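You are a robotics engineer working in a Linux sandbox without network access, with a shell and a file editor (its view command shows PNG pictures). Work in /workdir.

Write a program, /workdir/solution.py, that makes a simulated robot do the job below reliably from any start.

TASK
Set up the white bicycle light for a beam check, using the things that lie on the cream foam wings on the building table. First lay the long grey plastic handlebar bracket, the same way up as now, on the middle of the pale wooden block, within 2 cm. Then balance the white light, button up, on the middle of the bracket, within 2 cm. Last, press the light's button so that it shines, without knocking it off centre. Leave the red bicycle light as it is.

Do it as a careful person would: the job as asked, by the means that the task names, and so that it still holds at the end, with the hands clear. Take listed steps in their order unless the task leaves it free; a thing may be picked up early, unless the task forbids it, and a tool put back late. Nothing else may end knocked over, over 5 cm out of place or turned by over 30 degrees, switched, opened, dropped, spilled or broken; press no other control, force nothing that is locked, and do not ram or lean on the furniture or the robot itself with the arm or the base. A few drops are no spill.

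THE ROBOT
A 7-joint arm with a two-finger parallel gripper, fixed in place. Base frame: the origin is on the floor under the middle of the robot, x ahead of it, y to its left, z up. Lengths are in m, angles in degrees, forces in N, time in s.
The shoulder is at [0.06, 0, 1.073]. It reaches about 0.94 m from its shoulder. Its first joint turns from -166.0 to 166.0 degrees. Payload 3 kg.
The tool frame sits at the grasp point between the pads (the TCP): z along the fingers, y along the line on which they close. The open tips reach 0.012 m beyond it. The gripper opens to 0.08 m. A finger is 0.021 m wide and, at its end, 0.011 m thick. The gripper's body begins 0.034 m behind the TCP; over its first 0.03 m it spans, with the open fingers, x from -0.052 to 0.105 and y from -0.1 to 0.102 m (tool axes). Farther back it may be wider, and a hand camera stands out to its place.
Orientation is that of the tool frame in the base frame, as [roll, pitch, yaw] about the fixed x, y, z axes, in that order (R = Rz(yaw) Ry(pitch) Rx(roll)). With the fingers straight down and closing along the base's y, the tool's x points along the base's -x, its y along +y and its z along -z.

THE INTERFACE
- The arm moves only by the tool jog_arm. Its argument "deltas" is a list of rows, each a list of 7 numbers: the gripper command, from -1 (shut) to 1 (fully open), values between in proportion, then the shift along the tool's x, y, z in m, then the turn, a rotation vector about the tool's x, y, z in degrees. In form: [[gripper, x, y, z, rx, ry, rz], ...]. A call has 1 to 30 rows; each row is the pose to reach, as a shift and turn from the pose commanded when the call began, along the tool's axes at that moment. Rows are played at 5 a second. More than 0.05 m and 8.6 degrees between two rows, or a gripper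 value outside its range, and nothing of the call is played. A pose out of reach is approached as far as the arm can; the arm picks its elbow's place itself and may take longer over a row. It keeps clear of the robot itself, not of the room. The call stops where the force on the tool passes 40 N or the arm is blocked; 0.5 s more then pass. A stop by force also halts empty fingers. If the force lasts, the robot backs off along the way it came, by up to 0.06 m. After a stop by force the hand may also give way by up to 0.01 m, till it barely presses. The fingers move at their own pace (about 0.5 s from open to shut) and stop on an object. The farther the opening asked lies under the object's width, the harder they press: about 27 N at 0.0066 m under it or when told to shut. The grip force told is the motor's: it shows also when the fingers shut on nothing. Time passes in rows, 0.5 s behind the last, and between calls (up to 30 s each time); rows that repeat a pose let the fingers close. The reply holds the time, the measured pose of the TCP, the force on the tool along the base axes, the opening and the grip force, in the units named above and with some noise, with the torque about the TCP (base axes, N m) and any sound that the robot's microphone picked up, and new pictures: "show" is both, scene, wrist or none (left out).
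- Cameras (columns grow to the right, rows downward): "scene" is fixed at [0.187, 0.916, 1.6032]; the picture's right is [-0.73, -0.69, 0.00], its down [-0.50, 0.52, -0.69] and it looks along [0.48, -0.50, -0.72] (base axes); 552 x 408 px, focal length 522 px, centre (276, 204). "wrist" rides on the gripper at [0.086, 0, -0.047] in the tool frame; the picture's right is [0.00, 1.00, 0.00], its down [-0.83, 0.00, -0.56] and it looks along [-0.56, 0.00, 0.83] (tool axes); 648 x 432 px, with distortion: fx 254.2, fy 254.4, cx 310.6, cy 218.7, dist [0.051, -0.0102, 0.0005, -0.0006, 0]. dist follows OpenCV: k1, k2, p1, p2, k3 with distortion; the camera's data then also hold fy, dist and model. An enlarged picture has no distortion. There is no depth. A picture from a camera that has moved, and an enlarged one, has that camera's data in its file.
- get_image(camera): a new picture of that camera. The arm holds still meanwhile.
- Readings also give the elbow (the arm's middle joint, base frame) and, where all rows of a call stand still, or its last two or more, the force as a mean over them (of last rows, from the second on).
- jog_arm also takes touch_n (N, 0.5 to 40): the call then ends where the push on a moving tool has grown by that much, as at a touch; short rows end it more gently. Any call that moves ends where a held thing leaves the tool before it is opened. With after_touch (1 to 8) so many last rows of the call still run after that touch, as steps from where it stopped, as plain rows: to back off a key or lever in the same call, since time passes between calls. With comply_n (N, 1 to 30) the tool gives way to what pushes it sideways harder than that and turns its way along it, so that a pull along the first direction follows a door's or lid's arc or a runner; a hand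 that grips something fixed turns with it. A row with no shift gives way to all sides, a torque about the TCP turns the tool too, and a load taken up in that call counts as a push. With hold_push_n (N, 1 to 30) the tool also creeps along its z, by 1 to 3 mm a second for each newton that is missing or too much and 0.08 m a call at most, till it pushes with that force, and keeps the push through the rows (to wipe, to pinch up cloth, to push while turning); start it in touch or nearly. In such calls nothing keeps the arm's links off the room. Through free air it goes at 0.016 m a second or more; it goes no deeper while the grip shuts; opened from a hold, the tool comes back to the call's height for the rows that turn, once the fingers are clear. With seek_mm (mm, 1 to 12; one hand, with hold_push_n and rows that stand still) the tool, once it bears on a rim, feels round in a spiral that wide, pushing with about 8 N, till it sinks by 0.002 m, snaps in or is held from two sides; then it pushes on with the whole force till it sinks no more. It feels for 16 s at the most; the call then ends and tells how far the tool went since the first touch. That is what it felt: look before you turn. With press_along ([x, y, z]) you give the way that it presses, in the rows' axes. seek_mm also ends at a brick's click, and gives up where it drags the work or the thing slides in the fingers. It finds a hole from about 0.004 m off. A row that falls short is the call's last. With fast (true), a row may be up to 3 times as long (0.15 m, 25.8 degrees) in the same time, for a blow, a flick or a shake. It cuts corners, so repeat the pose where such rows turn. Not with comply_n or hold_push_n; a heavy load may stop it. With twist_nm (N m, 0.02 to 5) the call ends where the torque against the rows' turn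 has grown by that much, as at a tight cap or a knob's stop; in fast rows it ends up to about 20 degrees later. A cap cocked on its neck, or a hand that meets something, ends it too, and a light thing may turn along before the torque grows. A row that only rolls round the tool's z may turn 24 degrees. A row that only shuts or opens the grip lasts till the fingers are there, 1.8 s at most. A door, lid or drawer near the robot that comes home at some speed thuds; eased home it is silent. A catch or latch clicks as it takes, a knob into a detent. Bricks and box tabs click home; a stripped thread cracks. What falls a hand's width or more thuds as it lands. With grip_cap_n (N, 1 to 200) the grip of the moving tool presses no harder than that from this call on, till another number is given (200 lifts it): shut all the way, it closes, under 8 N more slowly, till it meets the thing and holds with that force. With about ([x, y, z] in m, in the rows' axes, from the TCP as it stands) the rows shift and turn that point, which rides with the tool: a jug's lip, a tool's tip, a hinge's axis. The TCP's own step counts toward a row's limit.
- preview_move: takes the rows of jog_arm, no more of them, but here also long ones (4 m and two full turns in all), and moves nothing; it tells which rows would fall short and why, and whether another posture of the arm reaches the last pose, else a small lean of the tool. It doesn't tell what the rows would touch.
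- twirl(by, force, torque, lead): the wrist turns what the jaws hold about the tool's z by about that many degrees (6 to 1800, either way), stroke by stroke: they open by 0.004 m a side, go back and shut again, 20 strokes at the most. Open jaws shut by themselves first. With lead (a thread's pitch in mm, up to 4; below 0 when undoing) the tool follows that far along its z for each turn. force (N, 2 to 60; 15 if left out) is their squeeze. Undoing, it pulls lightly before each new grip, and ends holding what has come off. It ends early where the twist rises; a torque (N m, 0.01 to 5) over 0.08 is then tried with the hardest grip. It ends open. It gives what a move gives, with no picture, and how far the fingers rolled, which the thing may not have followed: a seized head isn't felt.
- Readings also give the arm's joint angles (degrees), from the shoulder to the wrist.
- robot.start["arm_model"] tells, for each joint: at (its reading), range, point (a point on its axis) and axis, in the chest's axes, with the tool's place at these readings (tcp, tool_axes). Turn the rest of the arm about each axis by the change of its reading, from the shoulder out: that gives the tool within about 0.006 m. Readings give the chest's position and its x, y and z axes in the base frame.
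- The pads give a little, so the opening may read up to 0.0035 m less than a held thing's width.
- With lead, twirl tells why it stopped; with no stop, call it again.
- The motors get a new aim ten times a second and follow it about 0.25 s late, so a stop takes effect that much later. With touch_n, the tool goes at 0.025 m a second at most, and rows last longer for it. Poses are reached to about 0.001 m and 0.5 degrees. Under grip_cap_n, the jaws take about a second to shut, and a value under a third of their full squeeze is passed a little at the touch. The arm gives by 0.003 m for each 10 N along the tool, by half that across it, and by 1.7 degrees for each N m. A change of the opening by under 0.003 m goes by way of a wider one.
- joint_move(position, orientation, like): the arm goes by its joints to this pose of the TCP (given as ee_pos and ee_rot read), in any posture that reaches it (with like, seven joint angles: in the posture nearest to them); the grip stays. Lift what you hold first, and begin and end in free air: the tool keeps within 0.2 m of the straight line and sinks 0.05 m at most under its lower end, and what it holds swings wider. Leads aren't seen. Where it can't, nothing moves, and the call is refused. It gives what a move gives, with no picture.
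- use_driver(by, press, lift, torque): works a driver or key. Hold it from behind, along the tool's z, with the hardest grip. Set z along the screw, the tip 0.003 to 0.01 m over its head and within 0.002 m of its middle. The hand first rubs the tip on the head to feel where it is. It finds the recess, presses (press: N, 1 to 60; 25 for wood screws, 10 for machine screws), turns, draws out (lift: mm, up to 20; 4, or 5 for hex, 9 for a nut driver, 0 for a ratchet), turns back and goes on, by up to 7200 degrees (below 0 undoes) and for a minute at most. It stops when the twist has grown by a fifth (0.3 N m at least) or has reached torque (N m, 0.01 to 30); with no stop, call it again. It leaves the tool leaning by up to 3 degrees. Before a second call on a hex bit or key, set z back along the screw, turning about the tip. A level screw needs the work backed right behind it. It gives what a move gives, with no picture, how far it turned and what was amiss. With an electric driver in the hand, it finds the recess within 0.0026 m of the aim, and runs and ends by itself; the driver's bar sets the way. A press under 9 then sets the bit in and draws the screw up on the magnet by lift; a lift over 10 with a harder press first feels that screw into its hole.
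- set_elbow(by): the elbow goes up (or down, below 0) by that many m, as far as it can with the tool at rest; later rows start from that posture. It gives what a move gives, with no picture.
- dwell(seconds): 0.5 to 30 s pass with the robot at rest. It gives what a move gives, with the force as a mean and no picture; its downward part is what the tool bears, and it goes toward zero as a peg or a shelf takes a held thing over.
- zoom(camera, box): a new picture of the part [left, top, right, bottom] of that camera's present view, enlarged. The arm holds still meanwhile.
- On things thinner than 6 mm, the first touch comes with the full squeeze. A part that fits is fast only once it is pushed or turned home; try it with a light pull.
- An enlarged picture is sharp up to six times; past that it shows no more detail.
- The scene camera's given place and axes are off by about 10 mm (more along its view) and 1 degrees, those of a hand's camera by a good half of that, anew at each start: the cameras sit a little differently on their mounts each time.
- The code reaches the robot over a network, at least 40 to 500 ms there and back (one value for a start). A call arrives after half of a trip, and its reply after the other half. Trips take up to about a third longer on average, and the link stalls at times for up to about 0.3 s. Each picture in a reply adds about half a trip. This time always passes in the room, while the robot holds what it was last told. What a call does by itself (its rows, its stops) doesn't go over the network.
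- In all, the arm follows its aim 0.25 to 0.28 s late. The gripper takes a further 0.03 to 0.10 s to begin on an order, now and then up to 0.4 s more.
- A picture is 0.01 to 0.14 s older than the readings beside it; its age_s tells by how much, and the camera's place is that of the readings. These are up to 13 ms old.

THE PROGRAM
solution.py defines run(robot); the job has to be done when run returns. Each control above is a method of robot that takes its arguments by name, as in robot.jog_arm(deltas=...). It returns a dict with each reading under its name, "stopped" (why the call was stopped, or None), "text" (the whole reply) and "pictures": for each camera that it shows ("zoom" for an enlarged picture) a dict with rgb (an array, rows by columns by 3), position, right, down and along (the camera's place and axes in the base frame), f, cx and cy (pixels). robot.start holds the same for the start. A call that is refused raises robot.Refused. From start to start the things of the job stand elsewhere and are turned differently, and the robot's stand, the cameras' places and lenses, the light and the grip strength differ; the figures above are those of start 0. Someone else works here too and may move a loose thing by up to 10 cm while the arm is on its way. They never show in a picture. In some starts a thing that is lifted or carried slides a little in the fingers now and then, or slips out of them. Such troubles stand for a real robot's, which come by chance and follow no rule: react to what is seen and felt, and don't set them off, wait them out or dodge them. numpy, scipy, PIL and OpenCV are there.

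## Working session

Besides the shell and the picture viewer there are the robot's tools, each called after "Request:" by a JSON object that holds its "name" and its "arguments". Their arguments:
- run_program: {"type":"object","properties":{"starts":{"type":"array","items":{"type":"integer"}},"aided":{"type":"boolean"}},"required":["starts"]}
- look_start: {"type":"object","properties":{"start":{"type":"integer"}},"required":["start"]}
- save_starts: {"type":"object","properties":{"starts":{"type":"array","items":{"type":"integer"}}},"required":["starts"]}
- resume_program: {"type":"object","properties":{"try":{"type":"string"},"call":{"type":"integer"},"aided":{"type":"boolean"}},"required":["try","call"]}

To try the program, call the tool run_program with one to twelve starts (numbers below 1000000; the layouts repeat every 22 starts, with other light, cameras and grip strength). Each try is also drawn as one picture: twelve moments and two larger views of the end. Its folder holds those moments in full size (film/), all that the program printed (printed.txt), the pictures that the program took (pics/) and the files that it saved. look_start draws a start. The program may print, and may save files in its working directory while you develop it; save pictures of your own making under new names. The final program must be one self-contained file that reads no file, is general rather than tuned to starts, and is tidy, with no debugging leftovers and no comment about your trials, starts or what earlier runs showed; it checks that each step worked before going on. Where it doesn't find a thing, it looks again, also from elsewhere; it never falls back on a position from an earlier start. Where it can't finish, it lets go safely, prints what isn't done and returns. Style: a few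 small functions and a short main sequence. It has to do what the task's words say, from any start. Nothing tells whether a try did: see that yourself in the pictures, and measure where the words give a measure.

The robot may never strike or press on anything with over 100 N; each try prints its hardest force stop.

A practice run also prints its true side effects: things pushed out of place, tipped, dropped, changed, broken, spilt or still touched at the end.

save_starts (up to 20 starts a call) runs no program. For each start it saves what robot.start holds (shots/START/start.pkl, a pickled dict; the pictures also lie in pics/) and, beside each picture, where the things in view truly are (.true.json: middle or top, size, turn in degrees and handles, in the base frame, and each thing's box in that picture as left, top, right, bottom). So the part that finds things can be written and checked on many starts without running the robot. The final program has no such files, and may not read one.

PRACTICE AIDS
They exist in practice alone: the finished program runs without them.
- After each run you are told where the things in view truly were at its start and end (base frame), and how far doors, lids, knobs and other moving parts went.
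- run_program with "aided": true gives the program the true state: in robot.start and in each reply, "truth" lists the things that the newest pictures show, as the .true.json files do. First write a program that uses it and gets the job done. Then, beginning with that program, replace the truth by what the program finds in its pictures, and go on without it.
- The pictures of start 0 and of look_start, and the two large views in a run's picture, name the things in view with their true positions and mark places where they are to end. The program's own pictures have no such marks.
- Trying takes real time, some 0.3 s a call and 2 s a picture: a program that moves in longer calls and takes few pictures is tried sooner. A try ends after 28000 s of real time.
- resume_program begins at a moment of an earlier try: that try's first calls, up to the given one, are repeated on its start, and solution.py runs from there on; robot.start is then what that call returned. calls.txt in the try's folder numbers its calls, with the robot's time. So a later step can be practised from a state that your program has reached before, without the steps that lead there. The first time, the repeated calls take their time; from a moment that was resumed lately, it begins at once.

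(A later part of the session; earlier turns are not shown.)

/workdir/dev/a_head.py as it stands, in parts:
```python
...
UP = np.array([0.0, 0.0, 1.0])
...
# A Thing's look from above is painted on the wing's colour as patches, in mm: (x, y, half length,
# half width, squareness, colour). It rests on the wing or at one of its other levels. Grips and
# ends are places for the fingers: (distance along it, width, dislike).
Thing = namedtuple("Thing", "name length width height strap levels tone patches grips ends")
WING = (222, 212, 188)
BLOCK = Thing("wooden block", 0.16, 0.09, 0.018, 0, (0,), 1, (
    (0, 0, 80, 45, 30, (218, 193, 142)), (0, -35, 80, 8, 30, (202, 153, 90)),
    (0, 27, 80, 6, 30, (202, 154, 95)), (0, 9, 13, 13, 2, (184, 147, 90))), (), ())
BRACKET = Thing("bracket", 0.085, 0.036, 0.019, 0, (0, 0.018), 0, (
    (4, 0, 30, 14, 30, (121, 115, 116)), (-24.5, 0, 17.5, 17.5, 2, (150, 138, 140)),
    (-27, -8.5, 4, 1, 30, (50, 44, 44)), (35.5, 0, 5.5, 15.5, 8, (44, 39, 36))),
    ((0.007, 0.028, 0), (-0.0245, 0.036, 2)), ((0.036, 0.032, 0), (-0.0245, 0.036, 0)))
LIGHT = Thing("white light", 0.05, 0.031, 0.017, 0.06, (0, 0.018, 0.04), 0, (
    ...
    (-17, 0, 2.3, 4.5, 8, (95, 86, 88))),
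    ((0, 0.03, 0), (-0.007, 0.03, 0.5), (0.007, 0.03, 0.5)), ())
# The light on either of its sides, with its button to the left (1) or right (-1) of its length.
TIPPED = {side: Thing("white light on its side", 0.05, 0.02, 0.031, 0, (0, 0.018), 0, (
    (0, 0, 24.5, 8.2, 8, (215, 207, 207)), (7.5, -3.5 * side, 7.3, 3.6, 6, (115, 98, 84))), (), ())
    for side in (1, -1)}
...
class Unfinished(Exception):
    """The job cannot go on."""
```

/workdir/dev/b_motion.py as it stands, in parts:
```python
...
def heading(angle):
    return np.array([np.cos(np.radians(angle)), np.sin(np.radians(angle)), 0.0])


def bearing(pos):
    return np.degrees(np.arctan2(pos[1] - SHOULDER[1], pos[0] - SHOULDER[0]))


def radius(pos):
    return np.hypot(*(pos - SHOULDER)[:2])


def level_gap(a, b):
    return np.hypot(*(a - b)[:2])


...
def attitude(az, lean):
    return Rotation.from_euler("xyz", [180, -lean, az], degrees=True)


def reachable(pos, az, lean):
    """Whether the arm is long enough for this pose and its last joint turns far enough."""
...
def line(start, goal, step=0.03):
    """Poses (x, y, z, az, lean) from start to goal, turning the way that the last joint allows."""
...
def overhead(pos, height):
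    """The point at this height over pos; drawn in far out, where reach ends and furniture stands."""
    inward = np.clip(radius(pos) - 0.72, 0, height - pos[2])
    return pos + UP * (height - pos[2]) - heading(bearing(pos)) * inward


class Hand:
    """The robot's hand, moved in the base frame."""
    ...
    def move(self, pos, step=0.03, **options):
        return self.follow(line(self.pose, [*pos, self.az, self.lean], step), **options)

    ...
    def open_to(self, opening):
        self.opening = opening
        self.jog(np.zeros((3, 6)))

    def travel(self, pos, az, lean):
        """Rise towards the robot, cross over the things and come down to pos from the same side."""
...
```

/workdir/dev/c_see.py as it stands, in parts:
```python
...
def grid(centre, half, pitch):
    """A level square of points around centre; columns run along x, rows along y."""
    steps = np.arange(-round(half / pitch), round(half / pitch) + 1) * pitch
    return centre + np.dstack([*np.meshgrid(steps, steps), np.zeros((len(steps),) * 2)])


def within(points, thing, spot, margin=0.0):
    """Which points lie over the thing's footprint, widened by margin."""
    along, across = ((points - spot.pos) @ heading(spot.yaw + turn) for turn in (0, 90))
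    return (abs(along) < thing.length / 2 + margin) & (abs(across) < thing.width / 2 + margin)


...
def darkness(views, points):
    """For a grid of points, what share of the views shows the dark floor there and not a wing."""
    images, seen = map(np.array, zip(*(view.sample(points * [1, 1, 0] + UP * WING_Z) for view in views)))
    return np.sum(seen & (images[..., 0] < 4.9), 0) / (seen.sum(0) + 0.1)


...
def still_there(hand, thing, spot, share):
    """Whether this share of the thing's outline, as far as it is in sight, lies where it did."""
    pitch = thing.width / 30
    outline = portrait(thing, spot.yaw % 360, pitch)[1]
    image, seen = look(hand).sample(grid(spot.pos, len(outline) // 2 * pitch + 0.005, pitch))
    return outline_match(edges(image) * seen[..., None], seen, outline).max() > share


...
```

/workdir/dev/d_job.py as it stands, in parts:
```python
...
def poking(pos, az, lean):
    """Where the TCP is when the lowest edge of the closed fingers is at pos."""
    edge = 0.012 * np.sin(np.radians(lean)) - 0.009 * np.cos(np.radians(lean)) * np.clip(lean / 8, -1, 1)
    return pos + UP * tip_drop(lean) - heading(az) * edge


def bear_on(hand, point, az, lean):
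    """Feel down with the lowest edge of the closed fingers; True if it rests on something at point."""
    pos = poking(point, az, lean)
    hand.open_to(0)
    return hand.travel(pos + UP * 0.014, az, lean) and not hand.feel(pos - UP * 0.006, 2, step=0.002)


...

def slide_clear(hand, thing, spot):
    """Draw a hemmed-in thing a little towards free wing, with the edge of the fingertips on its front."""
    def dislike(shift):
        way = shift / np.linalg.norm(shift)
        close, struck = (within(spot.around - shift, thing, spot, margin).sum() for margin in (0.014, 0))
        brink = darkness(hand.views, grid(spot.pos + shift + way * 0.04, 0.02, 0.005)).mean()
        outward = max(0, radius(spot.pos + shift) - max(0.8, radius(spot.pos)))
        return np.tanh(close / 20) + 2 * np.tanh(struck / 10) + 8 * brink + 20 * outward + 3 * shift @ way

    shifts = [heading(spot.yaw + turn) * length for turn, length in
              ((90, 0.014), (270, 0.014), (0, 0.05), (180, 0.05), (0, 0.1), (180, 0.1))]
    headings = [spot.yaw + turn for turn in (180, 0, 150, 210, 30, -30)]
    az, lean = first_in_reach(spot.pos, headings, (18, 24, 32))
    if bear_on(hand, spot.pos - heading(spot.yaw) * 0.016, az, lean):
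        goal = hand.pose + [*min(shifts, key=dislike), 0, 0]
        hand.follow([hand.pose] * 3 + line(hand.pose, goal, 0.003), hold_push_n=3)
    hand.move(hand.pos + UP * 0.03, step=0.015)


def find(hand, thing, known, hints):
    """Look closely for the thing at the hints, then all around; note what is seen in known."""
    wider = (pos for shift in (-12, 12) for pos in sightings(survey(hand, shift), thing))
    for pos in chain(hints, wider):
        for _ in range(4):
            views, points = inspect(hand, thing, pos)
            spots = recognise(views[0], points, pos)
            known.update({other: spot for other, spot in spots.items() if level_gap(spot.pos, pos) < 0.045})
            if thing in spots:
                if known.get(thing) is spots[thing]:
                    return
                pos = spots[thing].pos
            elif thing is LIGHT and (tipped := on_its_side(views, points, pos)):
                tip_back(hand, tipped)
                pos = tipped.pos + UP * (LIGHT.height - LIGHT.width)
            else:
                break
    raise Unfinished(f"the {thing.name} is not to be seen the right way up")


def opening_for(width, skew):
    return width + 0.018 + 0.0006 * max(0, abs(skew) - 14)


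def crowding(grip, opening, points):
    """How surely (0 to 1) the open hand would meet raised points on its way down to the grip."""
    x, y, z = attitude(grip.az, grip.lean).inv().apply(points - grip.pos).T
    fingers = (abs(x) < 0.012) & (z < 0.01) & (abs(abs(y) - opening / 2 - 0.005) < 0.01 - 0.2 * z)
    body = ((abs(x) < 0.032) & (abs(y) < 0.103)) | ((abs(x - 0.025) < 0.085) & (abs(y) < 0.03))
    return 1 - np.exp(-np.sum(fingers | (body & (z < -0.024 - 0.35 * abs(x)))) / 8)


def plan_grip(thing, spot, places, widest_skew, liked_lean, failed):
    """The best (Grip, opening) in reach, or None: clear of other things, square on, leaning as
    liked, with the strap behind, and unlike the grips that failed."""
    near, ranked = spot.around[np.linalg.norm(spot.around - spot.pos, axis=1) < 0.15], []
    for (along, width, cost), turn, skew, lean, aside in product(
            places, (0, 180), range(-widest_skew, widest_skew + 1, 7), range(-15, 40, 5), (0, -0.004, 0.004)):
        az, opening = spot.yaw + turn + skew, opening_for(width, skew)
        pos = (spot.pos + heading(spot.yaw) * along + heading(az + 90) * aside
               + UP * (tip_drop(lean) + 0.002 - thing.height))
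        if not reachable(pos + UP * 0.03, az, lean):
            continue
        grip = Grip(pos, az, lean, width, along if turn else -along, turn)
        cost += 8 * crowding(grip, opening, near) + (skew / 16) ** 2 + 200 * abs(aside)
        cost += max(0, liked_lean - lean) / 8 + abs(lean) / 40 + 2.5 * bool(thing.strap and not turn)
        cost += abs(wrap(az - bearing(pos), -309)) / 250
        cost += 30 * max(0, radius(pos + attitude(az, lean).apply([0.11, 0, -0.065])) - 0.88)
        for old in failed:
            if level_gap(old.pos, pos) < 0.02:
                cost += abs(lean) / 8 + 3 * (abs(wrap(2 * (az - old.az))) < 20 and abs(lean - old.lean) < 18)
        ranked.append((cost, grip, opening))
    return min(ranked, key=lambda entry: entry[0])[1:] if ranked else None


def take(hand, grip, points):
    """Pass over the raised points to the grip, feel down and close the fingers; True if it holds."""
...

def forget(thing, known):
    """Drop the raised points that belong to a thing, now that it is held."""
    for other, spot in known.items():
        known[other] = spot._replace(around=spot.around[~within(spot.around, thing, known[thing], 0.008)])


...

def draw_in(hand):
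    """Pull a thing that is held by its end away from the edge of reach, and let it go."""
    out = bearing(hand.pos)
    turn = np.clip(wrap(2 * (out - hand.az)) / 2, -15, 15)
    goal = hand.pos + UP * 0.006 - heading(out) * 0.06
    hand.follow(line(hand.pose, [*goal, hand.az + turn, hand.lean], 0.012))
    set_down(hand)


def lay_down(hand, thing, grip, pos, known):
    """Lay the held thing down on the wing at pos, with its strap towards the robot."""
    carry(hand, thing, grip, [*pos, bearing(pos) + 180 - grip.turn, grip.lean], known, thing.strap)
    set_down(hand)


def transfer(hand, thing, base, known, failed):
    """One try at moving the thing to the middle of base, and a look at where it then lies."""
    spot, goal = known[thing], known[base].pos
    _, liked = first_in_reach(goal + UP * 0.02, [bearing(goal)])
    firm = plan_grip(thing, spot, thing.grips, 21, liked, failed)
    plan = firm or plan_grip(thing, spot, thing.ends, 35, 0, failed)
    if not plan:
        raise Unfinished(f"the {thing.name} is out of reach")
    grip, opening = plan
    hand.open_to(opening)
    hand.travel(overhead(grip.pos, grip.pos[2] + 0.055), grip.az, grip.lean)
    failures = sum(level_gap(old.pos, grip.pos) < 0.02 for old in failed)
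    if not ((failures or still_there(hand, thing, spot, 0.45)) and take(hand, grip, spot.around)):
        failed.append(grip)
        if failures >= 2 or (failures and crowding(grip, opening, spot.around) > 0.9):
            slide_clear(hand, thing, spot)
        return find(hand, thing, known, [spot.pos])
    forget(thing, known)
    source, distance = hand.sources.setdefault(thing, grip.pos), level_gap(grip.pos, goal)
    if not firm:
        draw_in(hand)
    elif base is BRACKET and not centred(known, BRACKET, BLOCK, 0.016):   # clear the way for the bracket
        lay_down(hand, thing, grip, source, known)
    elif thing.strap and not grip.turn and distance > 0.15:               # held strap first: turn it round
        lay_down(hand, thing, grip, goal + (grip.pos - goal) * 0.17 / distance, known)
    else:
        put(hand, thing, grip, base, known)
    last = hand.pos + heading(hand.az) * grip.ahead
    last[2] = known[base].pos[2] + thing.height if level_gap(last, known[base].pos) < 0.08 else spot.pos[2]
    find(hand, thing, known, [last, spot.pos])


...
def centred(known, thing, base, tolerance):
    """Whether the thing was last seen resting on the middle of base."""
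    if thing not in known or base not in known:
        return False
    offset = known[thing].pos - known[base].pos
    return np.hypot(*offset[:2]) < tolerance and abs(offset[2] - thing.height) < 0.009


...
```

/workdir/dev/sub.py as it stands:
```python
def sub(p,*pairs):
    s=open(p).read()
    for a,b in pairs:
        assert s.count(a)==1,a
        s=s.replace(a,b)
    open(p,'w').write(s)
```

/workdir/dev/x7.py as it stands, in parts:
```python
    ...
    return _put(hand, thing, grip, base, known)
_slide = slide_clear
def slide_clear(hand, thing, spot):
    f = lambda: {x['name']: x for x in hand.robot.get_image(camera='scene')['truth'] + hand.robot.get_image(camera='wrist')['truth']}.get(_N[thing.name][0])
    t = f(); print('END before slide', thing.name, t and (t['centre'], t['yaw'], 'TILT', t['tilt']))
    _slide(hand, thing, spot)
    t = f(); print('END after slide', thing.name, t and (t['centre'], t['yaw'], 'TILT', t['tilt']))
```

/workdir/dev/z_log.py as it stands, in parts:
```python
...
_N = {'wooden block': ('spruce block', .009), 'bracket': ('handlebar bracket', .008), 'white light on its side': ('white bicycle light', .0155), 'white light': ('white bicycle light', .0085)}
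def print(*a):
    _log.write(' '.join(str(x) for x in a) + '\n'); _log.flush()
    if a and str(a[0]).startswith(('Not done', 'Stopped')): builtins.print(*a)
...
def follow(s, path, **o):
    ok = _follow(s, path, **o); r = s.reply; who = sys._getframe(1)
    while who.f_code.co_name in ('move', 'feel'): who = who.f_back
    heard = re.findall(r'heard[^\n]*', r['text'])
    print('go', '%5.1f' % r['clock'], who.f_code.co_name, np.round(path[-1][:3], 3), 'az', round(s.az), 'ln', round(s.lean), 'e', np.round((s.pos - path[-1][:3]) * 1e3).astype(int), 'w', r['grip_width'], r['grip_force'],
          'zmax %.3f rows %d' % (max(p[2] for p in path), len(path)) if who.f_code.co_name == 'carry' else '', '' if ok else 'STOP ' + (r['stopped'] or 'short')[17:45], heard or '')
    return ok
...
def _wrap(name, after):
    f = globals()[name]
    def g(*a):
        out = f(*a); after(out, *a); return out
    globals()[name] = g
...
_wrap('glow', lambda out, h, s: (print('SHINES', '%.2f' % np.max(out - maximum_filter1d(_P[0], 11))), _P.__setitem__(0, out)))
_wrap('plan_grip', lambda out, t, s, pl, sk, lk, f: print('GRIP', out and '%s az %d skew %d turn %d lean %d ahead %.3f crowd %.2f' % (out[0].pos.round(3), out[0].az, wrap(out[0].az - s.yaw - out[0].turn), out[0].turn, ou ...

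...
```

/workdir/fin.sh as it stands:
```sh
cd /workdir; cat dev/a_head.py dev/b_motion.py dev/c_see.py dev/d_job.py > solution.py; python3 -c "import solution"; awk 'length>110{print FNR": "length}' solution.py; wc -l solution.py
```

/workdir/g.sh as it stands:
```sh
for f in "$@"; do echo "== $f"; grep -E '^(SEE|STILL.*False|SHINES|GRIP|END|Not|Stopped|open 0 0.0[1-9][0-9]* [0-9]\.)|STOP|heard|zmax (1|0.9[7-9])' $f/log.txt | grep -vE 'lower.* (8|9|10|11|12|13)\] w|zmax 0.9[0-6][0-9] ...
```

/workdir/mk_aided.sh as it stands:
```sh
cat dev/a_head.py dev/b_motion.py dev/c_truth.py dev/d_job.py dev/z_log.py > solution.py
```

View /workdir/v/m.png

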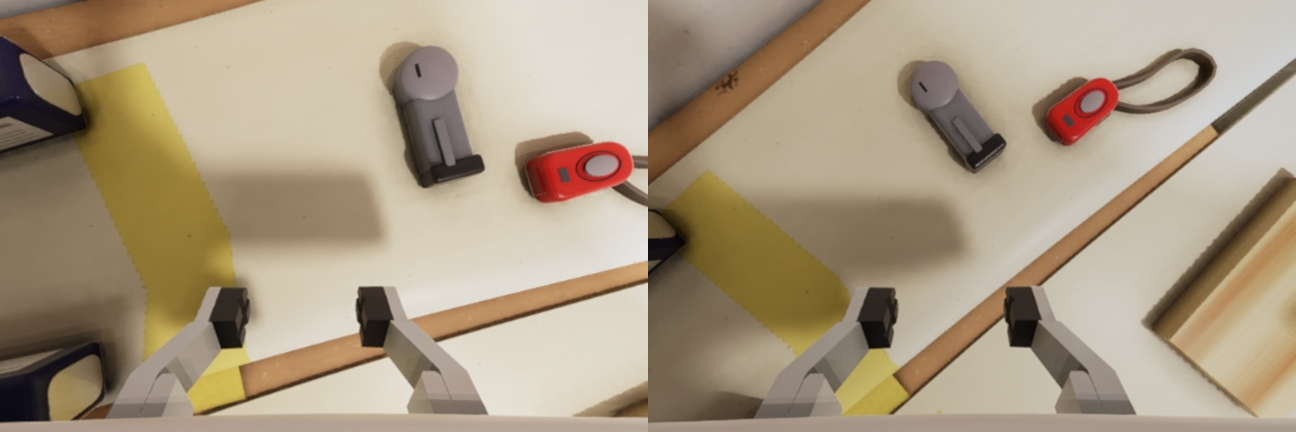

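```bash
cd /workdir; python3 - <<'E'
import sys; sys.path.insert(0,'dev')
from sub import sub
sub('dev/a_head.py',
('''# half width, squareness, colour). It rests on the wing or at one of its other levels. Grips and
# ends are places for the fingers: (distance along it, width, dislike).''',
'''# half width, squareness, colour). It rests on the wing or at one of its other levels. Its grips
# are places for the fingers: (distance along it, width, dislike).'''),
('patches grips ends")','patches grips")'),
('(184, 147, 90))), (), ())','(184, 147, 90))), ())'),
('''(-0.0245, 0.036, 2)), ((0.036, 0.032, 0), (-0.0245, 0.036, 0)))''','''(-0.0245, 0.036, 2)))'''),
('(0.007, 0.03, 0.5)), ())','(0.007, 0.03, 0.5)))'),
('(115, 98, 84))), (), ())','(115, 98, 84))), ())'))
s=open('dev/d_job.py').read()
cut=lambda a,b:s[s.index(a):s.index(b)]
sub('dev/d_job.py',
(cut('def slide_clear','def find('),'''def freeing_shift(hand, thing, spot):
    """The best short slide for the thing: clear of other things, well in reach, not over the brink."""
    def dislike(way, length):
        shift = way * length
        close = within(spot.around - shift, thing, spot, 0.014).sum()
        struck = sum(within(spot.around - shift * part, thing, spot).sum() for part in (0.5, 1))
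        brink = darkness(hand.views, grid(spot.pos + shift + way * 0.04, 0.02, 0.005)).mean()
        outward = max(0, radius(spot.pos + shift) - 0.83)
        return np.tanh(close / 20) + 2 * np.tanh(struck / 10) + 8 * brink + 30 * outward + 3 * length

    slides = product([heading(spot.yaw + turn) for turn in range(0, 360, 30)], (0.014, 0.04, 0.07))
    way, length = min(slides, key=lambda entry: dislike(*entry))
    return way * length


def slide(hand, thing, spot):
    """Draw a thing that is hemmed in or too far off over the wing, with the fingertips on one end."""
    ends = [spot.pos + heading(spot.yaw) * side * (thing.length / 2 - 0.007) for side in (-1, 1)]
    touches = [(end, bearing(end), lean) for lean, end in product(range(18, 57, 2), ends)
               if reachable(poking(end, bearing(end), lean) + UP * 0.014, bearing(end), lean)]
    if not touches:
        raise Unfinished(f"the {thing.name} is out of reach")
    shift = freeing_shift(hand, thing, spot)
    if bear_on(hand, *touches[0]):
        down = attitude(hand.az, hand.lean).inv().apply(-UP).tolist()
        path = [hand.pose] * 3 + line(hand.pose, hand.pose + [*shift, 0, 0], 0.003)
        hand.follow(path, hold_push_n=3, press_along=down)
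    hand.move(hand.pos + UP * 0.03, step=0.015)


'''),
(cut('def opening_for','def crowding'),''),
('def plan_grip(thing, spot, places, widest_skew, liked_lean, failed):','def plan_grip(thing, spot, liked_lean, failed):'),
('''            places, (0, 180), range(-widest_skew, widest_skew + 1, 7), range(-15, 40, 5), (0, -0.004, 0.004)):
        az, opening = spot.yaw + turn + skew, opening_for(width, skew)
''','''            thing.grips, (0, 180), range(-21, 22, 7), range(-15, 40, 5), (0, -0.004, 0.004)):
        az, opening = spot.yaw + turn + skew, width + 0.018 + 0.0006 * max(0, abs(skew) - 14)
'''),
(cut('def draw_in','def lay_down'),''),
('def forget(','''def pick_up(hand, thing, spot, liked_lean, failed):
    """One try at gripping the thing; the Grip if it holds. What cannot be got at is slid clear."""
    plan = plan_grip(thing, spot, liked_lean, failed)
    if plan:
        grip, opening = plan
        hand.open_to(opening)
        hand.travel(overhead(grip.pos, grip.pos[2] + 0.055), grip.az, grip.lean)
        failures = sum(level_gap(old.pos, grip.pos) < 0.02 for old in failed)
        if (failures or still_there(hand, thing, spot, 0.45)) and take(hand, grip, spot.around):
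            return grip
        failed.append(grip)
    if not plan or failures >= (1 if crowding(grip, opening, spot.around) > 0.9 else 2):
        slide(hand, thing, spot)
    return None


def forget('''),
(cut('    firm = plan_grip(','    forget(thing, known)\n    source'),'''    grip = pick_up(hand, thing, spot, liked, failed)
    if not grip:
        return find(hand, thing, known, [spot.pos])
'''),
('''    if not firm:
        draw_in(hand)
    elif base is BRACKET and not centred(known, BRACKET, BLOCK, 0.016):   # clear''','''    if base is BRACKET and not centred(known, BRACKET, BLOCK, 0.016):   # clear'''),
('distance > 0.15:               # held','distance > 0.15:             # held'))
sub('dev/z_log.py',("lambda out, t, s, pl, sk, lk, f:","lambda out, t, s, lk, f:"))
x=open('dev/x7.py').read()
open('dev/x7.py','w').write(x[:x.index('_slide = ')])
open('dev/x8.py','w').write('''
_slide = slide
_wrap('freeing_shift', lambda out, *a: print('END shift', out.round(3)))
def slide(hand, thing, spot):
    f = lambda: {x['name']: x for x in hand.robot.get_image(camera='scene')['truth'] + hand.robot.get_image(camera='wrist')['truth']}.get(_N[thing.name][0])
    t = f(); print('END before slide', thing.name, t and (t['centre'], t['yaw'], 'TILT', t['tilt']))
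    _slide(hand, thing, spot)
    t = f(); print('END after slide', thing.name, t and (t['centre'], t['yaw'], 'TILT', t['tilt']))
_f2 = Hand.follow
def follow(s, path, **o):
    ok = _f2(s, path, **o)
    if 'hold_push_n' in o: print('END drag force', s.reply['wrist_force'], 'lean', round(s.lean), 'e', np.round((s.pos - path[-1][:3]) * 1e3))
    return ok
Hand.follow = follow
''')
E
sed -i "s/while who.f_code.co_name in ('move', 'feel')/while who.f_code.co_name in ('move', 'feel', 'follow')/" dev/z_log.py
sh fin.sh; cat dev/a_head.py dev/b_motion.py dev/c_see.py dev/d_job.py dev/z_log.py dev/x8.py > solution.py; python3 -c "import ast;ast.parse(open('solution.py').read())"
```

```text
889 solution.py
```

Request:
{"name": "run_program", "arguments": {"starts": [8,12,14], "aided": true}}

```text
start 8: the program ran to its end; ended at 457 s after 238 calls; force stops 0; side effects: none; picture: runs/045_start8/film.png
truly, at the start (base frame, m): handlebar bracket middle [0.97, 0.132, 0.898], turned -135.0 degrees; spruce block middle [0.808, -0.181, 0.9], turned -42.0 degrees; white bicycle light middle [0.71, -0.086, 0.9], turned 21.0 degrees; white light button middle [0.713, -0.085, 0.909], slid to -0.0 (shut 0.0, open 0.001); red battery lead middle [0.434, 0.152, 0.925], turned to -0.0 degrees (shut -80.0, open 80.0); red battery lead middle [0.384, 0.166, 0.922], turned to -0.3 degrees (shut -70.0, open 70.0); black battery lead middle [0.381, 0.157, 0.915], turned to -0.2 degrees (shut -70.0, open 70.0); balance lead middle [0.442, 0.087, 0.911], turned to -0.1 degrees (shut -80.0, open 80.0); black battery lead middle [0.417, 0.158, 0.913], turned to -0.0 degrees (shut -80.0, open 80.0); balance lead middle [0.389, 0.151, 0.905], turned to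 -0.1 degrees (shut -80.0, open 80.0); black battery lead middle [0.456, 0.132, 0.902], turned to 0.0 degrees (shut -80.0, open 80.0); black battery lead middle [0.458, 0.081, 0.898], turned to -0.3 degrees (shut -70.0, open 70.0); red battery lead middle [0.466, 0.093, 0.9], turned to -0.5 degrees (shut -70.0, open 70.0); red battery lead middle [0.465, 0.155, 0.894], turned to 0.0 degrees (shut -80.0, open 80.0); blue battery pack middle [0.511, 0.026, 0.915], turned -141.0 degrees; silver battery pack marked 5 middle [0.324, 0.222, 0.91], turned -137.0 degrees
truly, at the end (base frame, m): handlebar bracket middle [0.813, -0.185, 0.92], turned 174.0 degrees; spruce block middle [0.813, -0.176, 0.9], turned -44.0 degrees; white bicycle light middle [0.807, -0.189, 0.938], turned -6.0 degrees; white light button middle [0.81, -0.189, 0.948], slid to -0.0 (shut 0.0, open 0.001); rubber strap middle [0.861, -0.198, 0.932], turned to 4.3 degrees (shut -85.0, open 85.0); foam wing middle [0.581, 0.102, 0.884], turned -135.0 degrees; white battery pack middle [0.661, 0.104, 0.904], turned -133.0 degrees; blue battery pack middle [0.512, 0.026, 0.915], turned -141.0 degrees; black battery lead middle [0.596, 0.154, 0.892], turned to -0.5 degrees (shut -70.0, open 70.0); red battery lead middle [0.597, 0.16, 0.893], turned to -1.0 degrees (shut -70.0, open 70.0); red light button middle [1.01, -0.014, 0.91], slid to -0.0 (shut 0.0, open 0.001); fibreboard building board middle [0.727, 0.129, 0.874], turned -135.0 degrees; red bicycle light middle [1.008, -0.012, 0.9], turned -45.0 degrees; red battery lead middle [0.467, 0.093, 0.9], turned to -0.6 degrees (shut -70.0, open 70.0); rubber strap middle [1.034, -0.065, 0.896], turned to 0.2 degrees (shut -85.0, open 85.0); balance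 lead middle [0.443, 0.087, 0.91], turned to -1.3 degrees (shut -80.0, open 80.0)
truly, parts that move: white light button slides from 0 (shut) to 1 (open) mm: -0 at the start, -0 to -0 on the way, -0 at the end; red battery lead turns from -80 (shut) to 80 (open) degrees: -0 at the start, -0 to -0 on the way, -0 at the end; red battery lead turns from -70 (shut) to 70 (open) degrees: -0.3 at the start, -0.3 to -0.3 on the way, -0.3 at the end; black battery lead turns from -70 (shut) to 70 (open) degrees: -0.2 at the start, -0.2 to -0.2 on the way, -0.2 at the end; balance lead turns from -80 (shut) to 80 (open) degrees: -0.1 at the start, -0.1 to -0.1 on the way, -0.1 at the end; black battery lead turns from -80 (shut) to 80 (open) degrees: -0 at the start, -0 to -0 on the way, -0 at the end; balance lead turns from -80 (shut) to 80 (open) degrees: -0.1 at the start, -0.1 to -0.1 on the way, -0.1 at the end; black battery lead turns from -80 (shut) to 80 (open) degrees: 0 at the start, 0 to 0 on the way, 0 at the end

start 12: the program ran to its end; ended at 411 s after 204 calls; force stops 0; side effects: none; picture: runs/045_start12/film.png
truly, at the start (base frame, m): handlebar bracket middle [0.602, 0.751, 0.897], turned -90.0 degrees; spruce block middle [0.789, 0.417, 0.899], turned 179.0 degrees; white bicycle light middle [0.338, 0.427, 0.897], turned -37.0 degrees; white light button middle [0.34, 0.426, 0.907], slid to -0.0 (shut 0.0, open 0.001); blue battery pack middle [0.343, 0.329, 0.915], turned -96.0 degrees; rubber strap middle [0.379, 0.391, 0.894], turned to 0.2 degrees (shut -85.0, open 85.0); balance lead middle [0.252, 0.324, 0.911], turned to -0.1 degrees (shut -80.0, open 80.0); foam wing middle [0.339, 0.432, 0.884], turned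 -90.0 degrees; red battery lead middle [0.264, 0.345, 0.9], turned to -0.5 degrees (shut -70.0, open 70.0); black battery lead middle [0.267, 0.331, 0.898], turned to -0.3 degrees (shut -70.0, open 70.0); white battery pack middle [0.394, 0.489, 0.904], turned -88.0 degrees; red battery lead middle [0.199, 0.364, 0.925], turned to -0.0 degrees (shut -80.0, open 80.0); black battery lead middle [0.229, 0.366, 0.902], turned to 0.0 degrees (shut -80.0, open 80.0); black battery lead middle [0.313, 0.479, 0.892], turned to -0.4 degrees (shut -70.0, open 70.0); red battery lead middle [0.309, 0.484, 0.893], turned to -0.6 degrees (shut -70.0, open 70.0); balance lead middle [0.277, 0.485, 0.9], turned to -0.9 degrees (shut -80.0, open 80.0)
truly, at the end (base frame, m): handlebar bracket middle [0.791, 0.418, 0.919], turned -154.0 degrees; spruce block middle [0.789, 0.417, 0.899], turned 179.0 degrees; white bicycle light middle [0.794, 0.421, 0.938], turned -153.0 degrees; white light button middle [0.791, 0.42, 0.948], slid to -0.0 (shut 0.0, open 0.001); rubber strap middle [0.744, 0.4, 0.936], turned to -4.3 degrees (shut -85.0, open 85.0); red light button middle [0.725, 0.65, 0.91], slid to -0.0 (shut 0.0, open 0.001); red bicycle light middle [0.722, 0.65, 0.9], turned 0.0 degrees; rubber strap middle [0.777, 0.631, 0.896], turned to 0.2 degrees (shut -85.0, open 85.0); foam wing middle [0.339, 0.432, 0.884], turned -90.0 degrees; white battery pack middle [0.394, 0.49, 0.904], turned -88.0 degrees; blue battery pack middle [0.343, 0.329, 0.915], turned -96.0 degrees; fibreboard building board middle [0.423, 0.555, 0.874], turned -90.0 degrees; black battery lead middle [0.313, 0.479, 0.892], turned to -0.5 degrees (shut -70.0, open 70.0); red battery lead middle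 [0.309, 0.484, 0.893], turned to -1.0 degrees (shut -70.0, open 70.0); blue battery pack middle [0.353, 0.607, 0.914], turned -94.0 degrees; balance lead middle [0.277, 0.485, 0.899], turned to -2.3 degrees (shut -80.0, open 80.0)
truly, parts that move: white light button slides from 0 (shut) to 1 (open) mm: -0 at the start, -0 to -0 on the way, -0 at the end; rubber strap turns from -85 (shut) to 85 (open) degrees: 0.2 at the start, 0.1 to 0.5 on the way, 0.5 at the end; balance lead turns from -80 (shut) to 80 (open) degrees: -0.1 at the start, -0.5 to -0.1 on the way, -0.5 at the end; red battery lead turns from -70 (shut) to 70 (open) degrees: -0.5 at the start, -0.6 to -0.5 on the way, -0.6 at the end; black battery lead turns from -70 (shut) to 70 (open) degrees: -0.3 at the start, -0.9 to -0.3 on the way, -0.9 at the end; red battery lead turns from -80 (shut) to 80 (open) degrees: -0 at the start, -0 to -0 on the way, -0 at the end; black battery lead turns from -80 (shut) to 80 (open) degrees: 0 at the start, 0 to 0 on the way, 0 at the end; black battery lead turns from -70 (shut) to 70 (open) degrees: -0.4 at the start, -0.5 to -0.4 on the way, -0.5 at the end

start 14: the program ran to its end; ended at 353 s after 168 calls; force stops 0; side effects: none; picture: runs/045_start14/film.png
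truly, at the start (base frame, m): handlebar bracket middle [0.576, 0.758, 0.897], turned -90.0 degrees; spruce block middle [0.698, 0.448, 0.898], turned 173.0 degrees; white bicycle light middle [0.625, 0.329, 0.903], turned 5.0 degrees; white light button middle [0.628, 0.329, 0.913], slid to -0.0 (shut 0.0, open 0.001); blue battery pack middle [0.293, 0.329, 0.915], turned -96.0 degrees; foam wing middle [0.289, 0.432, 0.884], turned -90.0 degrees; white battery pack middle [0.344, 0.49, 0.904], turned -88.0 degrees; balance lead middle [0.202, 0.324, 0.911], turned to -0.1 degrees (shut -80.0, open 80.0); red battery lead middle [0.214, 0.345, 0.9], turned to -0.5 degrees (shut -70.0, open 70.0); balance lead middle [0.227, 0.485, 0.9], turned to -0.9 degrees (shut -80.0, open 80.0); black battery lead middle [0.179, 0.366, 0.902], turned to 0.0 degrees (shut -80.0, open 80.0); red battery lead middle [0.149, 0.364, 0.925], turned to -0.0 degrees (shut -80.0, open 80.0); black battery lead middle [0.208, 0.475, 0.89], turned to 0.0 degrees (shut -80.0, open 80.0); red battery lead middle [0.169, 0.388, 0.894], turned to 0.0 degrees (shut -80.0, open 80.0); black battery lead middle [0.172, 0.439, 0.903], turned to 0.0 degrees (shut -80.0, open 80.0); black battery lead middle [0.133, 0.357, 0.913], turned to -0.0 degrees (shut -80.0, open 80.0)
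truly, at the end (base frame, m): handlebar bracket middle [0.697, 0.45, 0.918], turned -149.0 degrees; spruce block middle [0.698, 0.448, 0.898], turned 172.0 degrees; white bicycle light middle [0.696, 0.454, 0.936], turned -151.0 degrees; white light button middle [0.693, 0.453, 0.946], slid to -0.0 (shut 0.0, open 0.001); rubber strap middle [0.646, 0.431, 0.933], turned to -1.2 degrees (shut -85.0, open 85.0); red light button middle [0.675, 0.651, 0.91], slid to -0.0 (shut 0.0, open 0.001); foam wing middle [0.289, 0.432, 0.884], turned -90.0 degrees; red bicycle light middle [0.672, 0.65, 0.9], turned 0.0 degrees; white battery pack middle [0.344, 0.49, 0.904], turned -88.0 degrees; rubber strap middle [0.727, 0.631, 0.896], turned to 0.2 degrees (shut -85.0, open 85.0); blue battery pack middle [0.293, 0.329, 0.915], turned -96.0 degrees; fibreboard building board middle [0.372, 0.555, 0.874], turned -90.0 degrees; blue battery pack middle [0.303, 0.607, 0.914], turned -94.0 degrees; foam wing middle [0.285, 0.688, 0.883], turned -90.0 degrees; balance lead middle [0.227, 0.485, 0.899], turned to -1.9 degrees (shut -80.0, open 80.0); red battery lead middle [0.214, 0.345, 0.9], turned to -0.6 degrees (shut -70.0, open 70.0)
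truly, parts that move: white light button slides from 0 (shut) to 1 (open) mm: -0 at the start, -0 to -0 on the way, -0 at the end; balance lead turns from -80 (shut) to 80 (open) degrees: -0.1 at the start, -0.1 to -0.1 on the way, -0.1 at the end; red battery lead turns from -70 (shut) to 70 (open) degrees: -0.5 at the start, -0.5 to -0.5 on the way, -0.5 at the end; balance lead turns from -80 (shut) to 80 (open) degrees: -0.9 at the start, -0.9 to -0.9 on the way, -0.9 at the end; black battery lead turns from -80 (shut) to 80 (open) degrees: 0 at the start, 0 to 0 on the way, 0 at the end; red battery lead turns from -80 (shut) to 80 (open) degrees: -0 at the start, -0 to -0 on the way, -0 at the end; black battery lead turns from -80 (shut) to 80 (open) degrees: 0 at the start, 0 to 0 on the way, 0 at the end; red battery lead turns from -80 (shut) to 80 (open) degrees: 0 at the start, 0 to 0 on the way, 0 at the end
```

```bash
cd /workdir; sh g.sh runs/045*
```

```text
== runs/045_start12
SEE woode 75 [2 1 2] -1;SEE white 85 [0 1 1] 1;SEE brack 80 [1 1 1] 0
GRIP None liked 14;END before slide bracket ([.602, .751, .897], -90.0, 'TILT', 3);END shift [-.035 -.061 . ];bear_on [.603 .717 .917] az 53 ln 34 e [0 -1 9] w .0 23.8 TOUCH ;END drag force [.0, .6, 2.8] lean 34 e [-1. . 3.];END after slide bracket ([.568, .692, .9], -90.0, 'TILT', 3);SEE brack 60 [0 2 0] -2;SEE brack 84 [0 1 0] 0
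GRIP [.568 .686 .907] az 429 skew -21 turn 180 lean 25 liked 14;SEE brack 89 [0 0 1] 0
GRIP [.344 .424 .906] az 504 skew 0 turn 180 lean 15 liked 16;take [.344 .424 .906] az 144 ln 15 e [0 1 4] w .0481 .2 TOUCH ;carry [.686 .367 .94 ] az -49 ln 15 e [-106 17 -6] w .0001 21.7 zmax .940 rows 34 STOP : the held thing left the to ;SEE white 85 [1 1 0] -1;SEE white 74 [0 1 0] 3
GRIP [.538 .389 .908] az 280 skew 0 turn 180 lean 15 liked 16;SEE white 87 [1 1 0] 1 | woode 75 [.789 .419 .91 ] 178 err [0 2 2] -1;SHINES -.03;click, click'];SHINES .01;SEE white 89 [1 1 0] 1 | woode 74 [.789 .419 .908] 178 err [0 2 0] -1;SHINES .00;click'];SHINES .55;SEE white 90 [1 1 0] 1 | woode 72 [.79 .419 .91 ] 178 err [1 2 2] -1;
== runs/045_start14
SEE woode 77 [0 2 -1] -3;SEE white 79 [-1 2 1] 1;SEE brack 80 [-1 1 1] 0
GRIP None liked 0;END before slide bracket ([.576, .758, .897], -90.0, 'TILT', 3);END shift [-.035 -.061 . ];bear_on [.577 .725 .917] az 55 ln 30 e [0 0 9] w .0 19.2 TOUCH ;END drag force [-.4, .5, 2.8] lean 30 e [-1. -. 3.];END after slide bracket ([.541, .699, .9], -91.0, 'TILT', 3);SEE (brack 42);SEE brack 82 [-1 1 0] 1
GRIP [.54 .693 .908] az 436 skew -14 turn 180 lean 30 liked 0;SEE (white 43) | brack 86 [.697 .453 .928] 210 err [-1 2 2] 0
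GRIP [.624 .331 .91 ] az 186 skew 0 turn 180 lean 0 liked 0;SEE white 83 [-1 3 0] -1;SHINES -.02;click, click, click'];SHINES .48;SEE white 86 [0 2 0] -1 | woode 54 [.699 .456 .908] 352 err [1 8 1] -180;
== runs/045_start8
SEE white 52 [1 0 0] -5 | woode 80 [.809 -.182 .908] 316 err [1 -1 -1] -2;SEE white 84 [-1 0 -2] 3 | woode 53 [.762 -.242 .892] 316 err [-46 -61 -17] -2;SEE brack 81 [0 0 2] 1
GRIP None liked 0;END before slide bracket ([.97, .132, .898], -135.0, 'TILT', 3);END shift [-.067 -.019 . ];bear_on [.947 .106 .919] az 7 ln 30 e [0 0 9] w .0 22.0 TOUCH ;END drag force [-.1, .7, 3.1] lean 30 e [-1. . 3.];END after slide bracket ([.903, .113, .901], -135.0, 'TILT', 3);SEE brack 52 [0 0 1] -1;SEE brack 84 [0 0 1] -1
GRIP [.898 .108 .908] az 217 skew -7 turn 0 lean -15 liked 0;STILL bracket False .45 err [0 0 1] -1;SEE brack 83 [0 0 1] -1
GRIP [.92 .13 .91] az 390 skew -14 turn 180 lean 35 liked 0;SEE brack 84 [-1 0 1] 1 | woode 82 [.809 -.181 .908] 318 err [1 0 -1] 0
GRIP [.709 -.086 .904] az 204 skew 0 turn 180 lean 0 liked 0;carry [.697 -.182 .94 ] az -4 ln 0 e [12 15 2] w .0001 21.0 zmax .982 rows 39 STOP : the held thing left the to ;SEE (woode 51);SEE side (array([.753, -.143, .936]), 312, 'err [-2 -2 -3] 90 tilt 90') [92, 93, 101, 102];bear_on [.751 -.141 .946] az -48 ln 24 e [0 0 8] w .0001 21.0 TOUCH ;tip_back [.736 -.123 .942] az -48 ln 25 e [2 -1 10] w .0001 21.3 TOUCH ;SEE white 84 [0 -1 -1] 2 | brack 84 [.811 -.185 .928] 174 err [-1 0 -1] 0 | woode 52 [.812 -.178 .908] 138 err [0 -2 -1] -178
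GRIP [.752 -.104 .908] az 219 skew -7 turn 0 lean 30 crowd .53 liked 0;take [.752 -.104 .908] az -141 ln 30 e [0 0 16] w .0484 .0 TOUCH ;SEE white 91 [0 -1 -1] 0 | brack 65 [.811 -.185 .928] 174 err [-1 0 -1] 0
GRIP [.75 -.101 .904] az 224 skew 0 turn 0 lean 0 crowd .95 liked 0;take [.75 -.101 .904] az -136 ln 0 e [1 0 17] w .0484 .0 TOUCH ;END before slide white light ([.75, -.1, .899], -136.0, 'TILT', 3);END shift [-.01 .039 . ];bear_on [.767 -.089 .916] az -7 ln 18 e [0 0 6] w .0 21.6 TOUCH ;END drag force [.0, -1.8, 2.7] lean 18 e [-. -. -1.];END after slide white light ([.74, -.061, .898], -135.0, 'TILT', 3);SEE white 84 [0 -1 0] 1 | brack 63 [.812 -.184 .928] 176 err [0 1 -1] 2
GRIP [.74 -.062 .904] az 226 skew 0 turn 0 lean 0 liked 0;carry [.752 -.186 1.02 ] az -4 ln 0 e [0 0 0] w .0293 28.2 zmax 1.020 rows 31 ;carry [.807 -.189 .998] az -4 ln 0 e [0 0 -1] w .0293 27.8 zmax 1.020 rows 20 ;SEE white 88 [-1 -1 0] 2;SHINES -.09;click'];SHINES .33;SEE white 87 [-1 -1 0] 0 | brack 68 [.811 -.186 .93 ] 174 err [-2 -1 2] 0 | woode 80 [.815 -.177 .908] 316 err [2 -1 -1] 0;
```

```bash
cd /workdir; ls; cat fin.sh mk.sh; sh fin.sh; wc -l solution.py dev/[abcd]_*.py
```

```text
dev
dev_bak1
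dev_bak2
dev_bak3
dev_bak4
dev_bak5
e.sh
f.sh
fin.sh
final_v1.py
final_v2.py
g.sh
m.py
mk.sh
mk_aided.sh
mont.py
pics
runs
shots
solution.py
start0
tab.py
tab2.py
v
cd /workdir; cat dev/a_head.py dev/b_motion.py dev/c_see.py dev/d_job.py > solution.py; python3 -c "import solution"; awk 'length>110{print FNR": "length}' solution.py; wc -l solution.py
cd /workdir; cat dev/a_head.py dev/b_motion.py dev/c_see.py dev/d_job.py dev/z_log.py > solution.py; python3 -c "import ast;ast.parse(open('solution.py').read())"
889 solution.py
  889 solution.py
   54 dev/a_head.py
  145 dev/b_motion.py
  326 dev/c_see.py
   50 dev/c_truth.py
  364 dev/d_job.py
 1828 total
```

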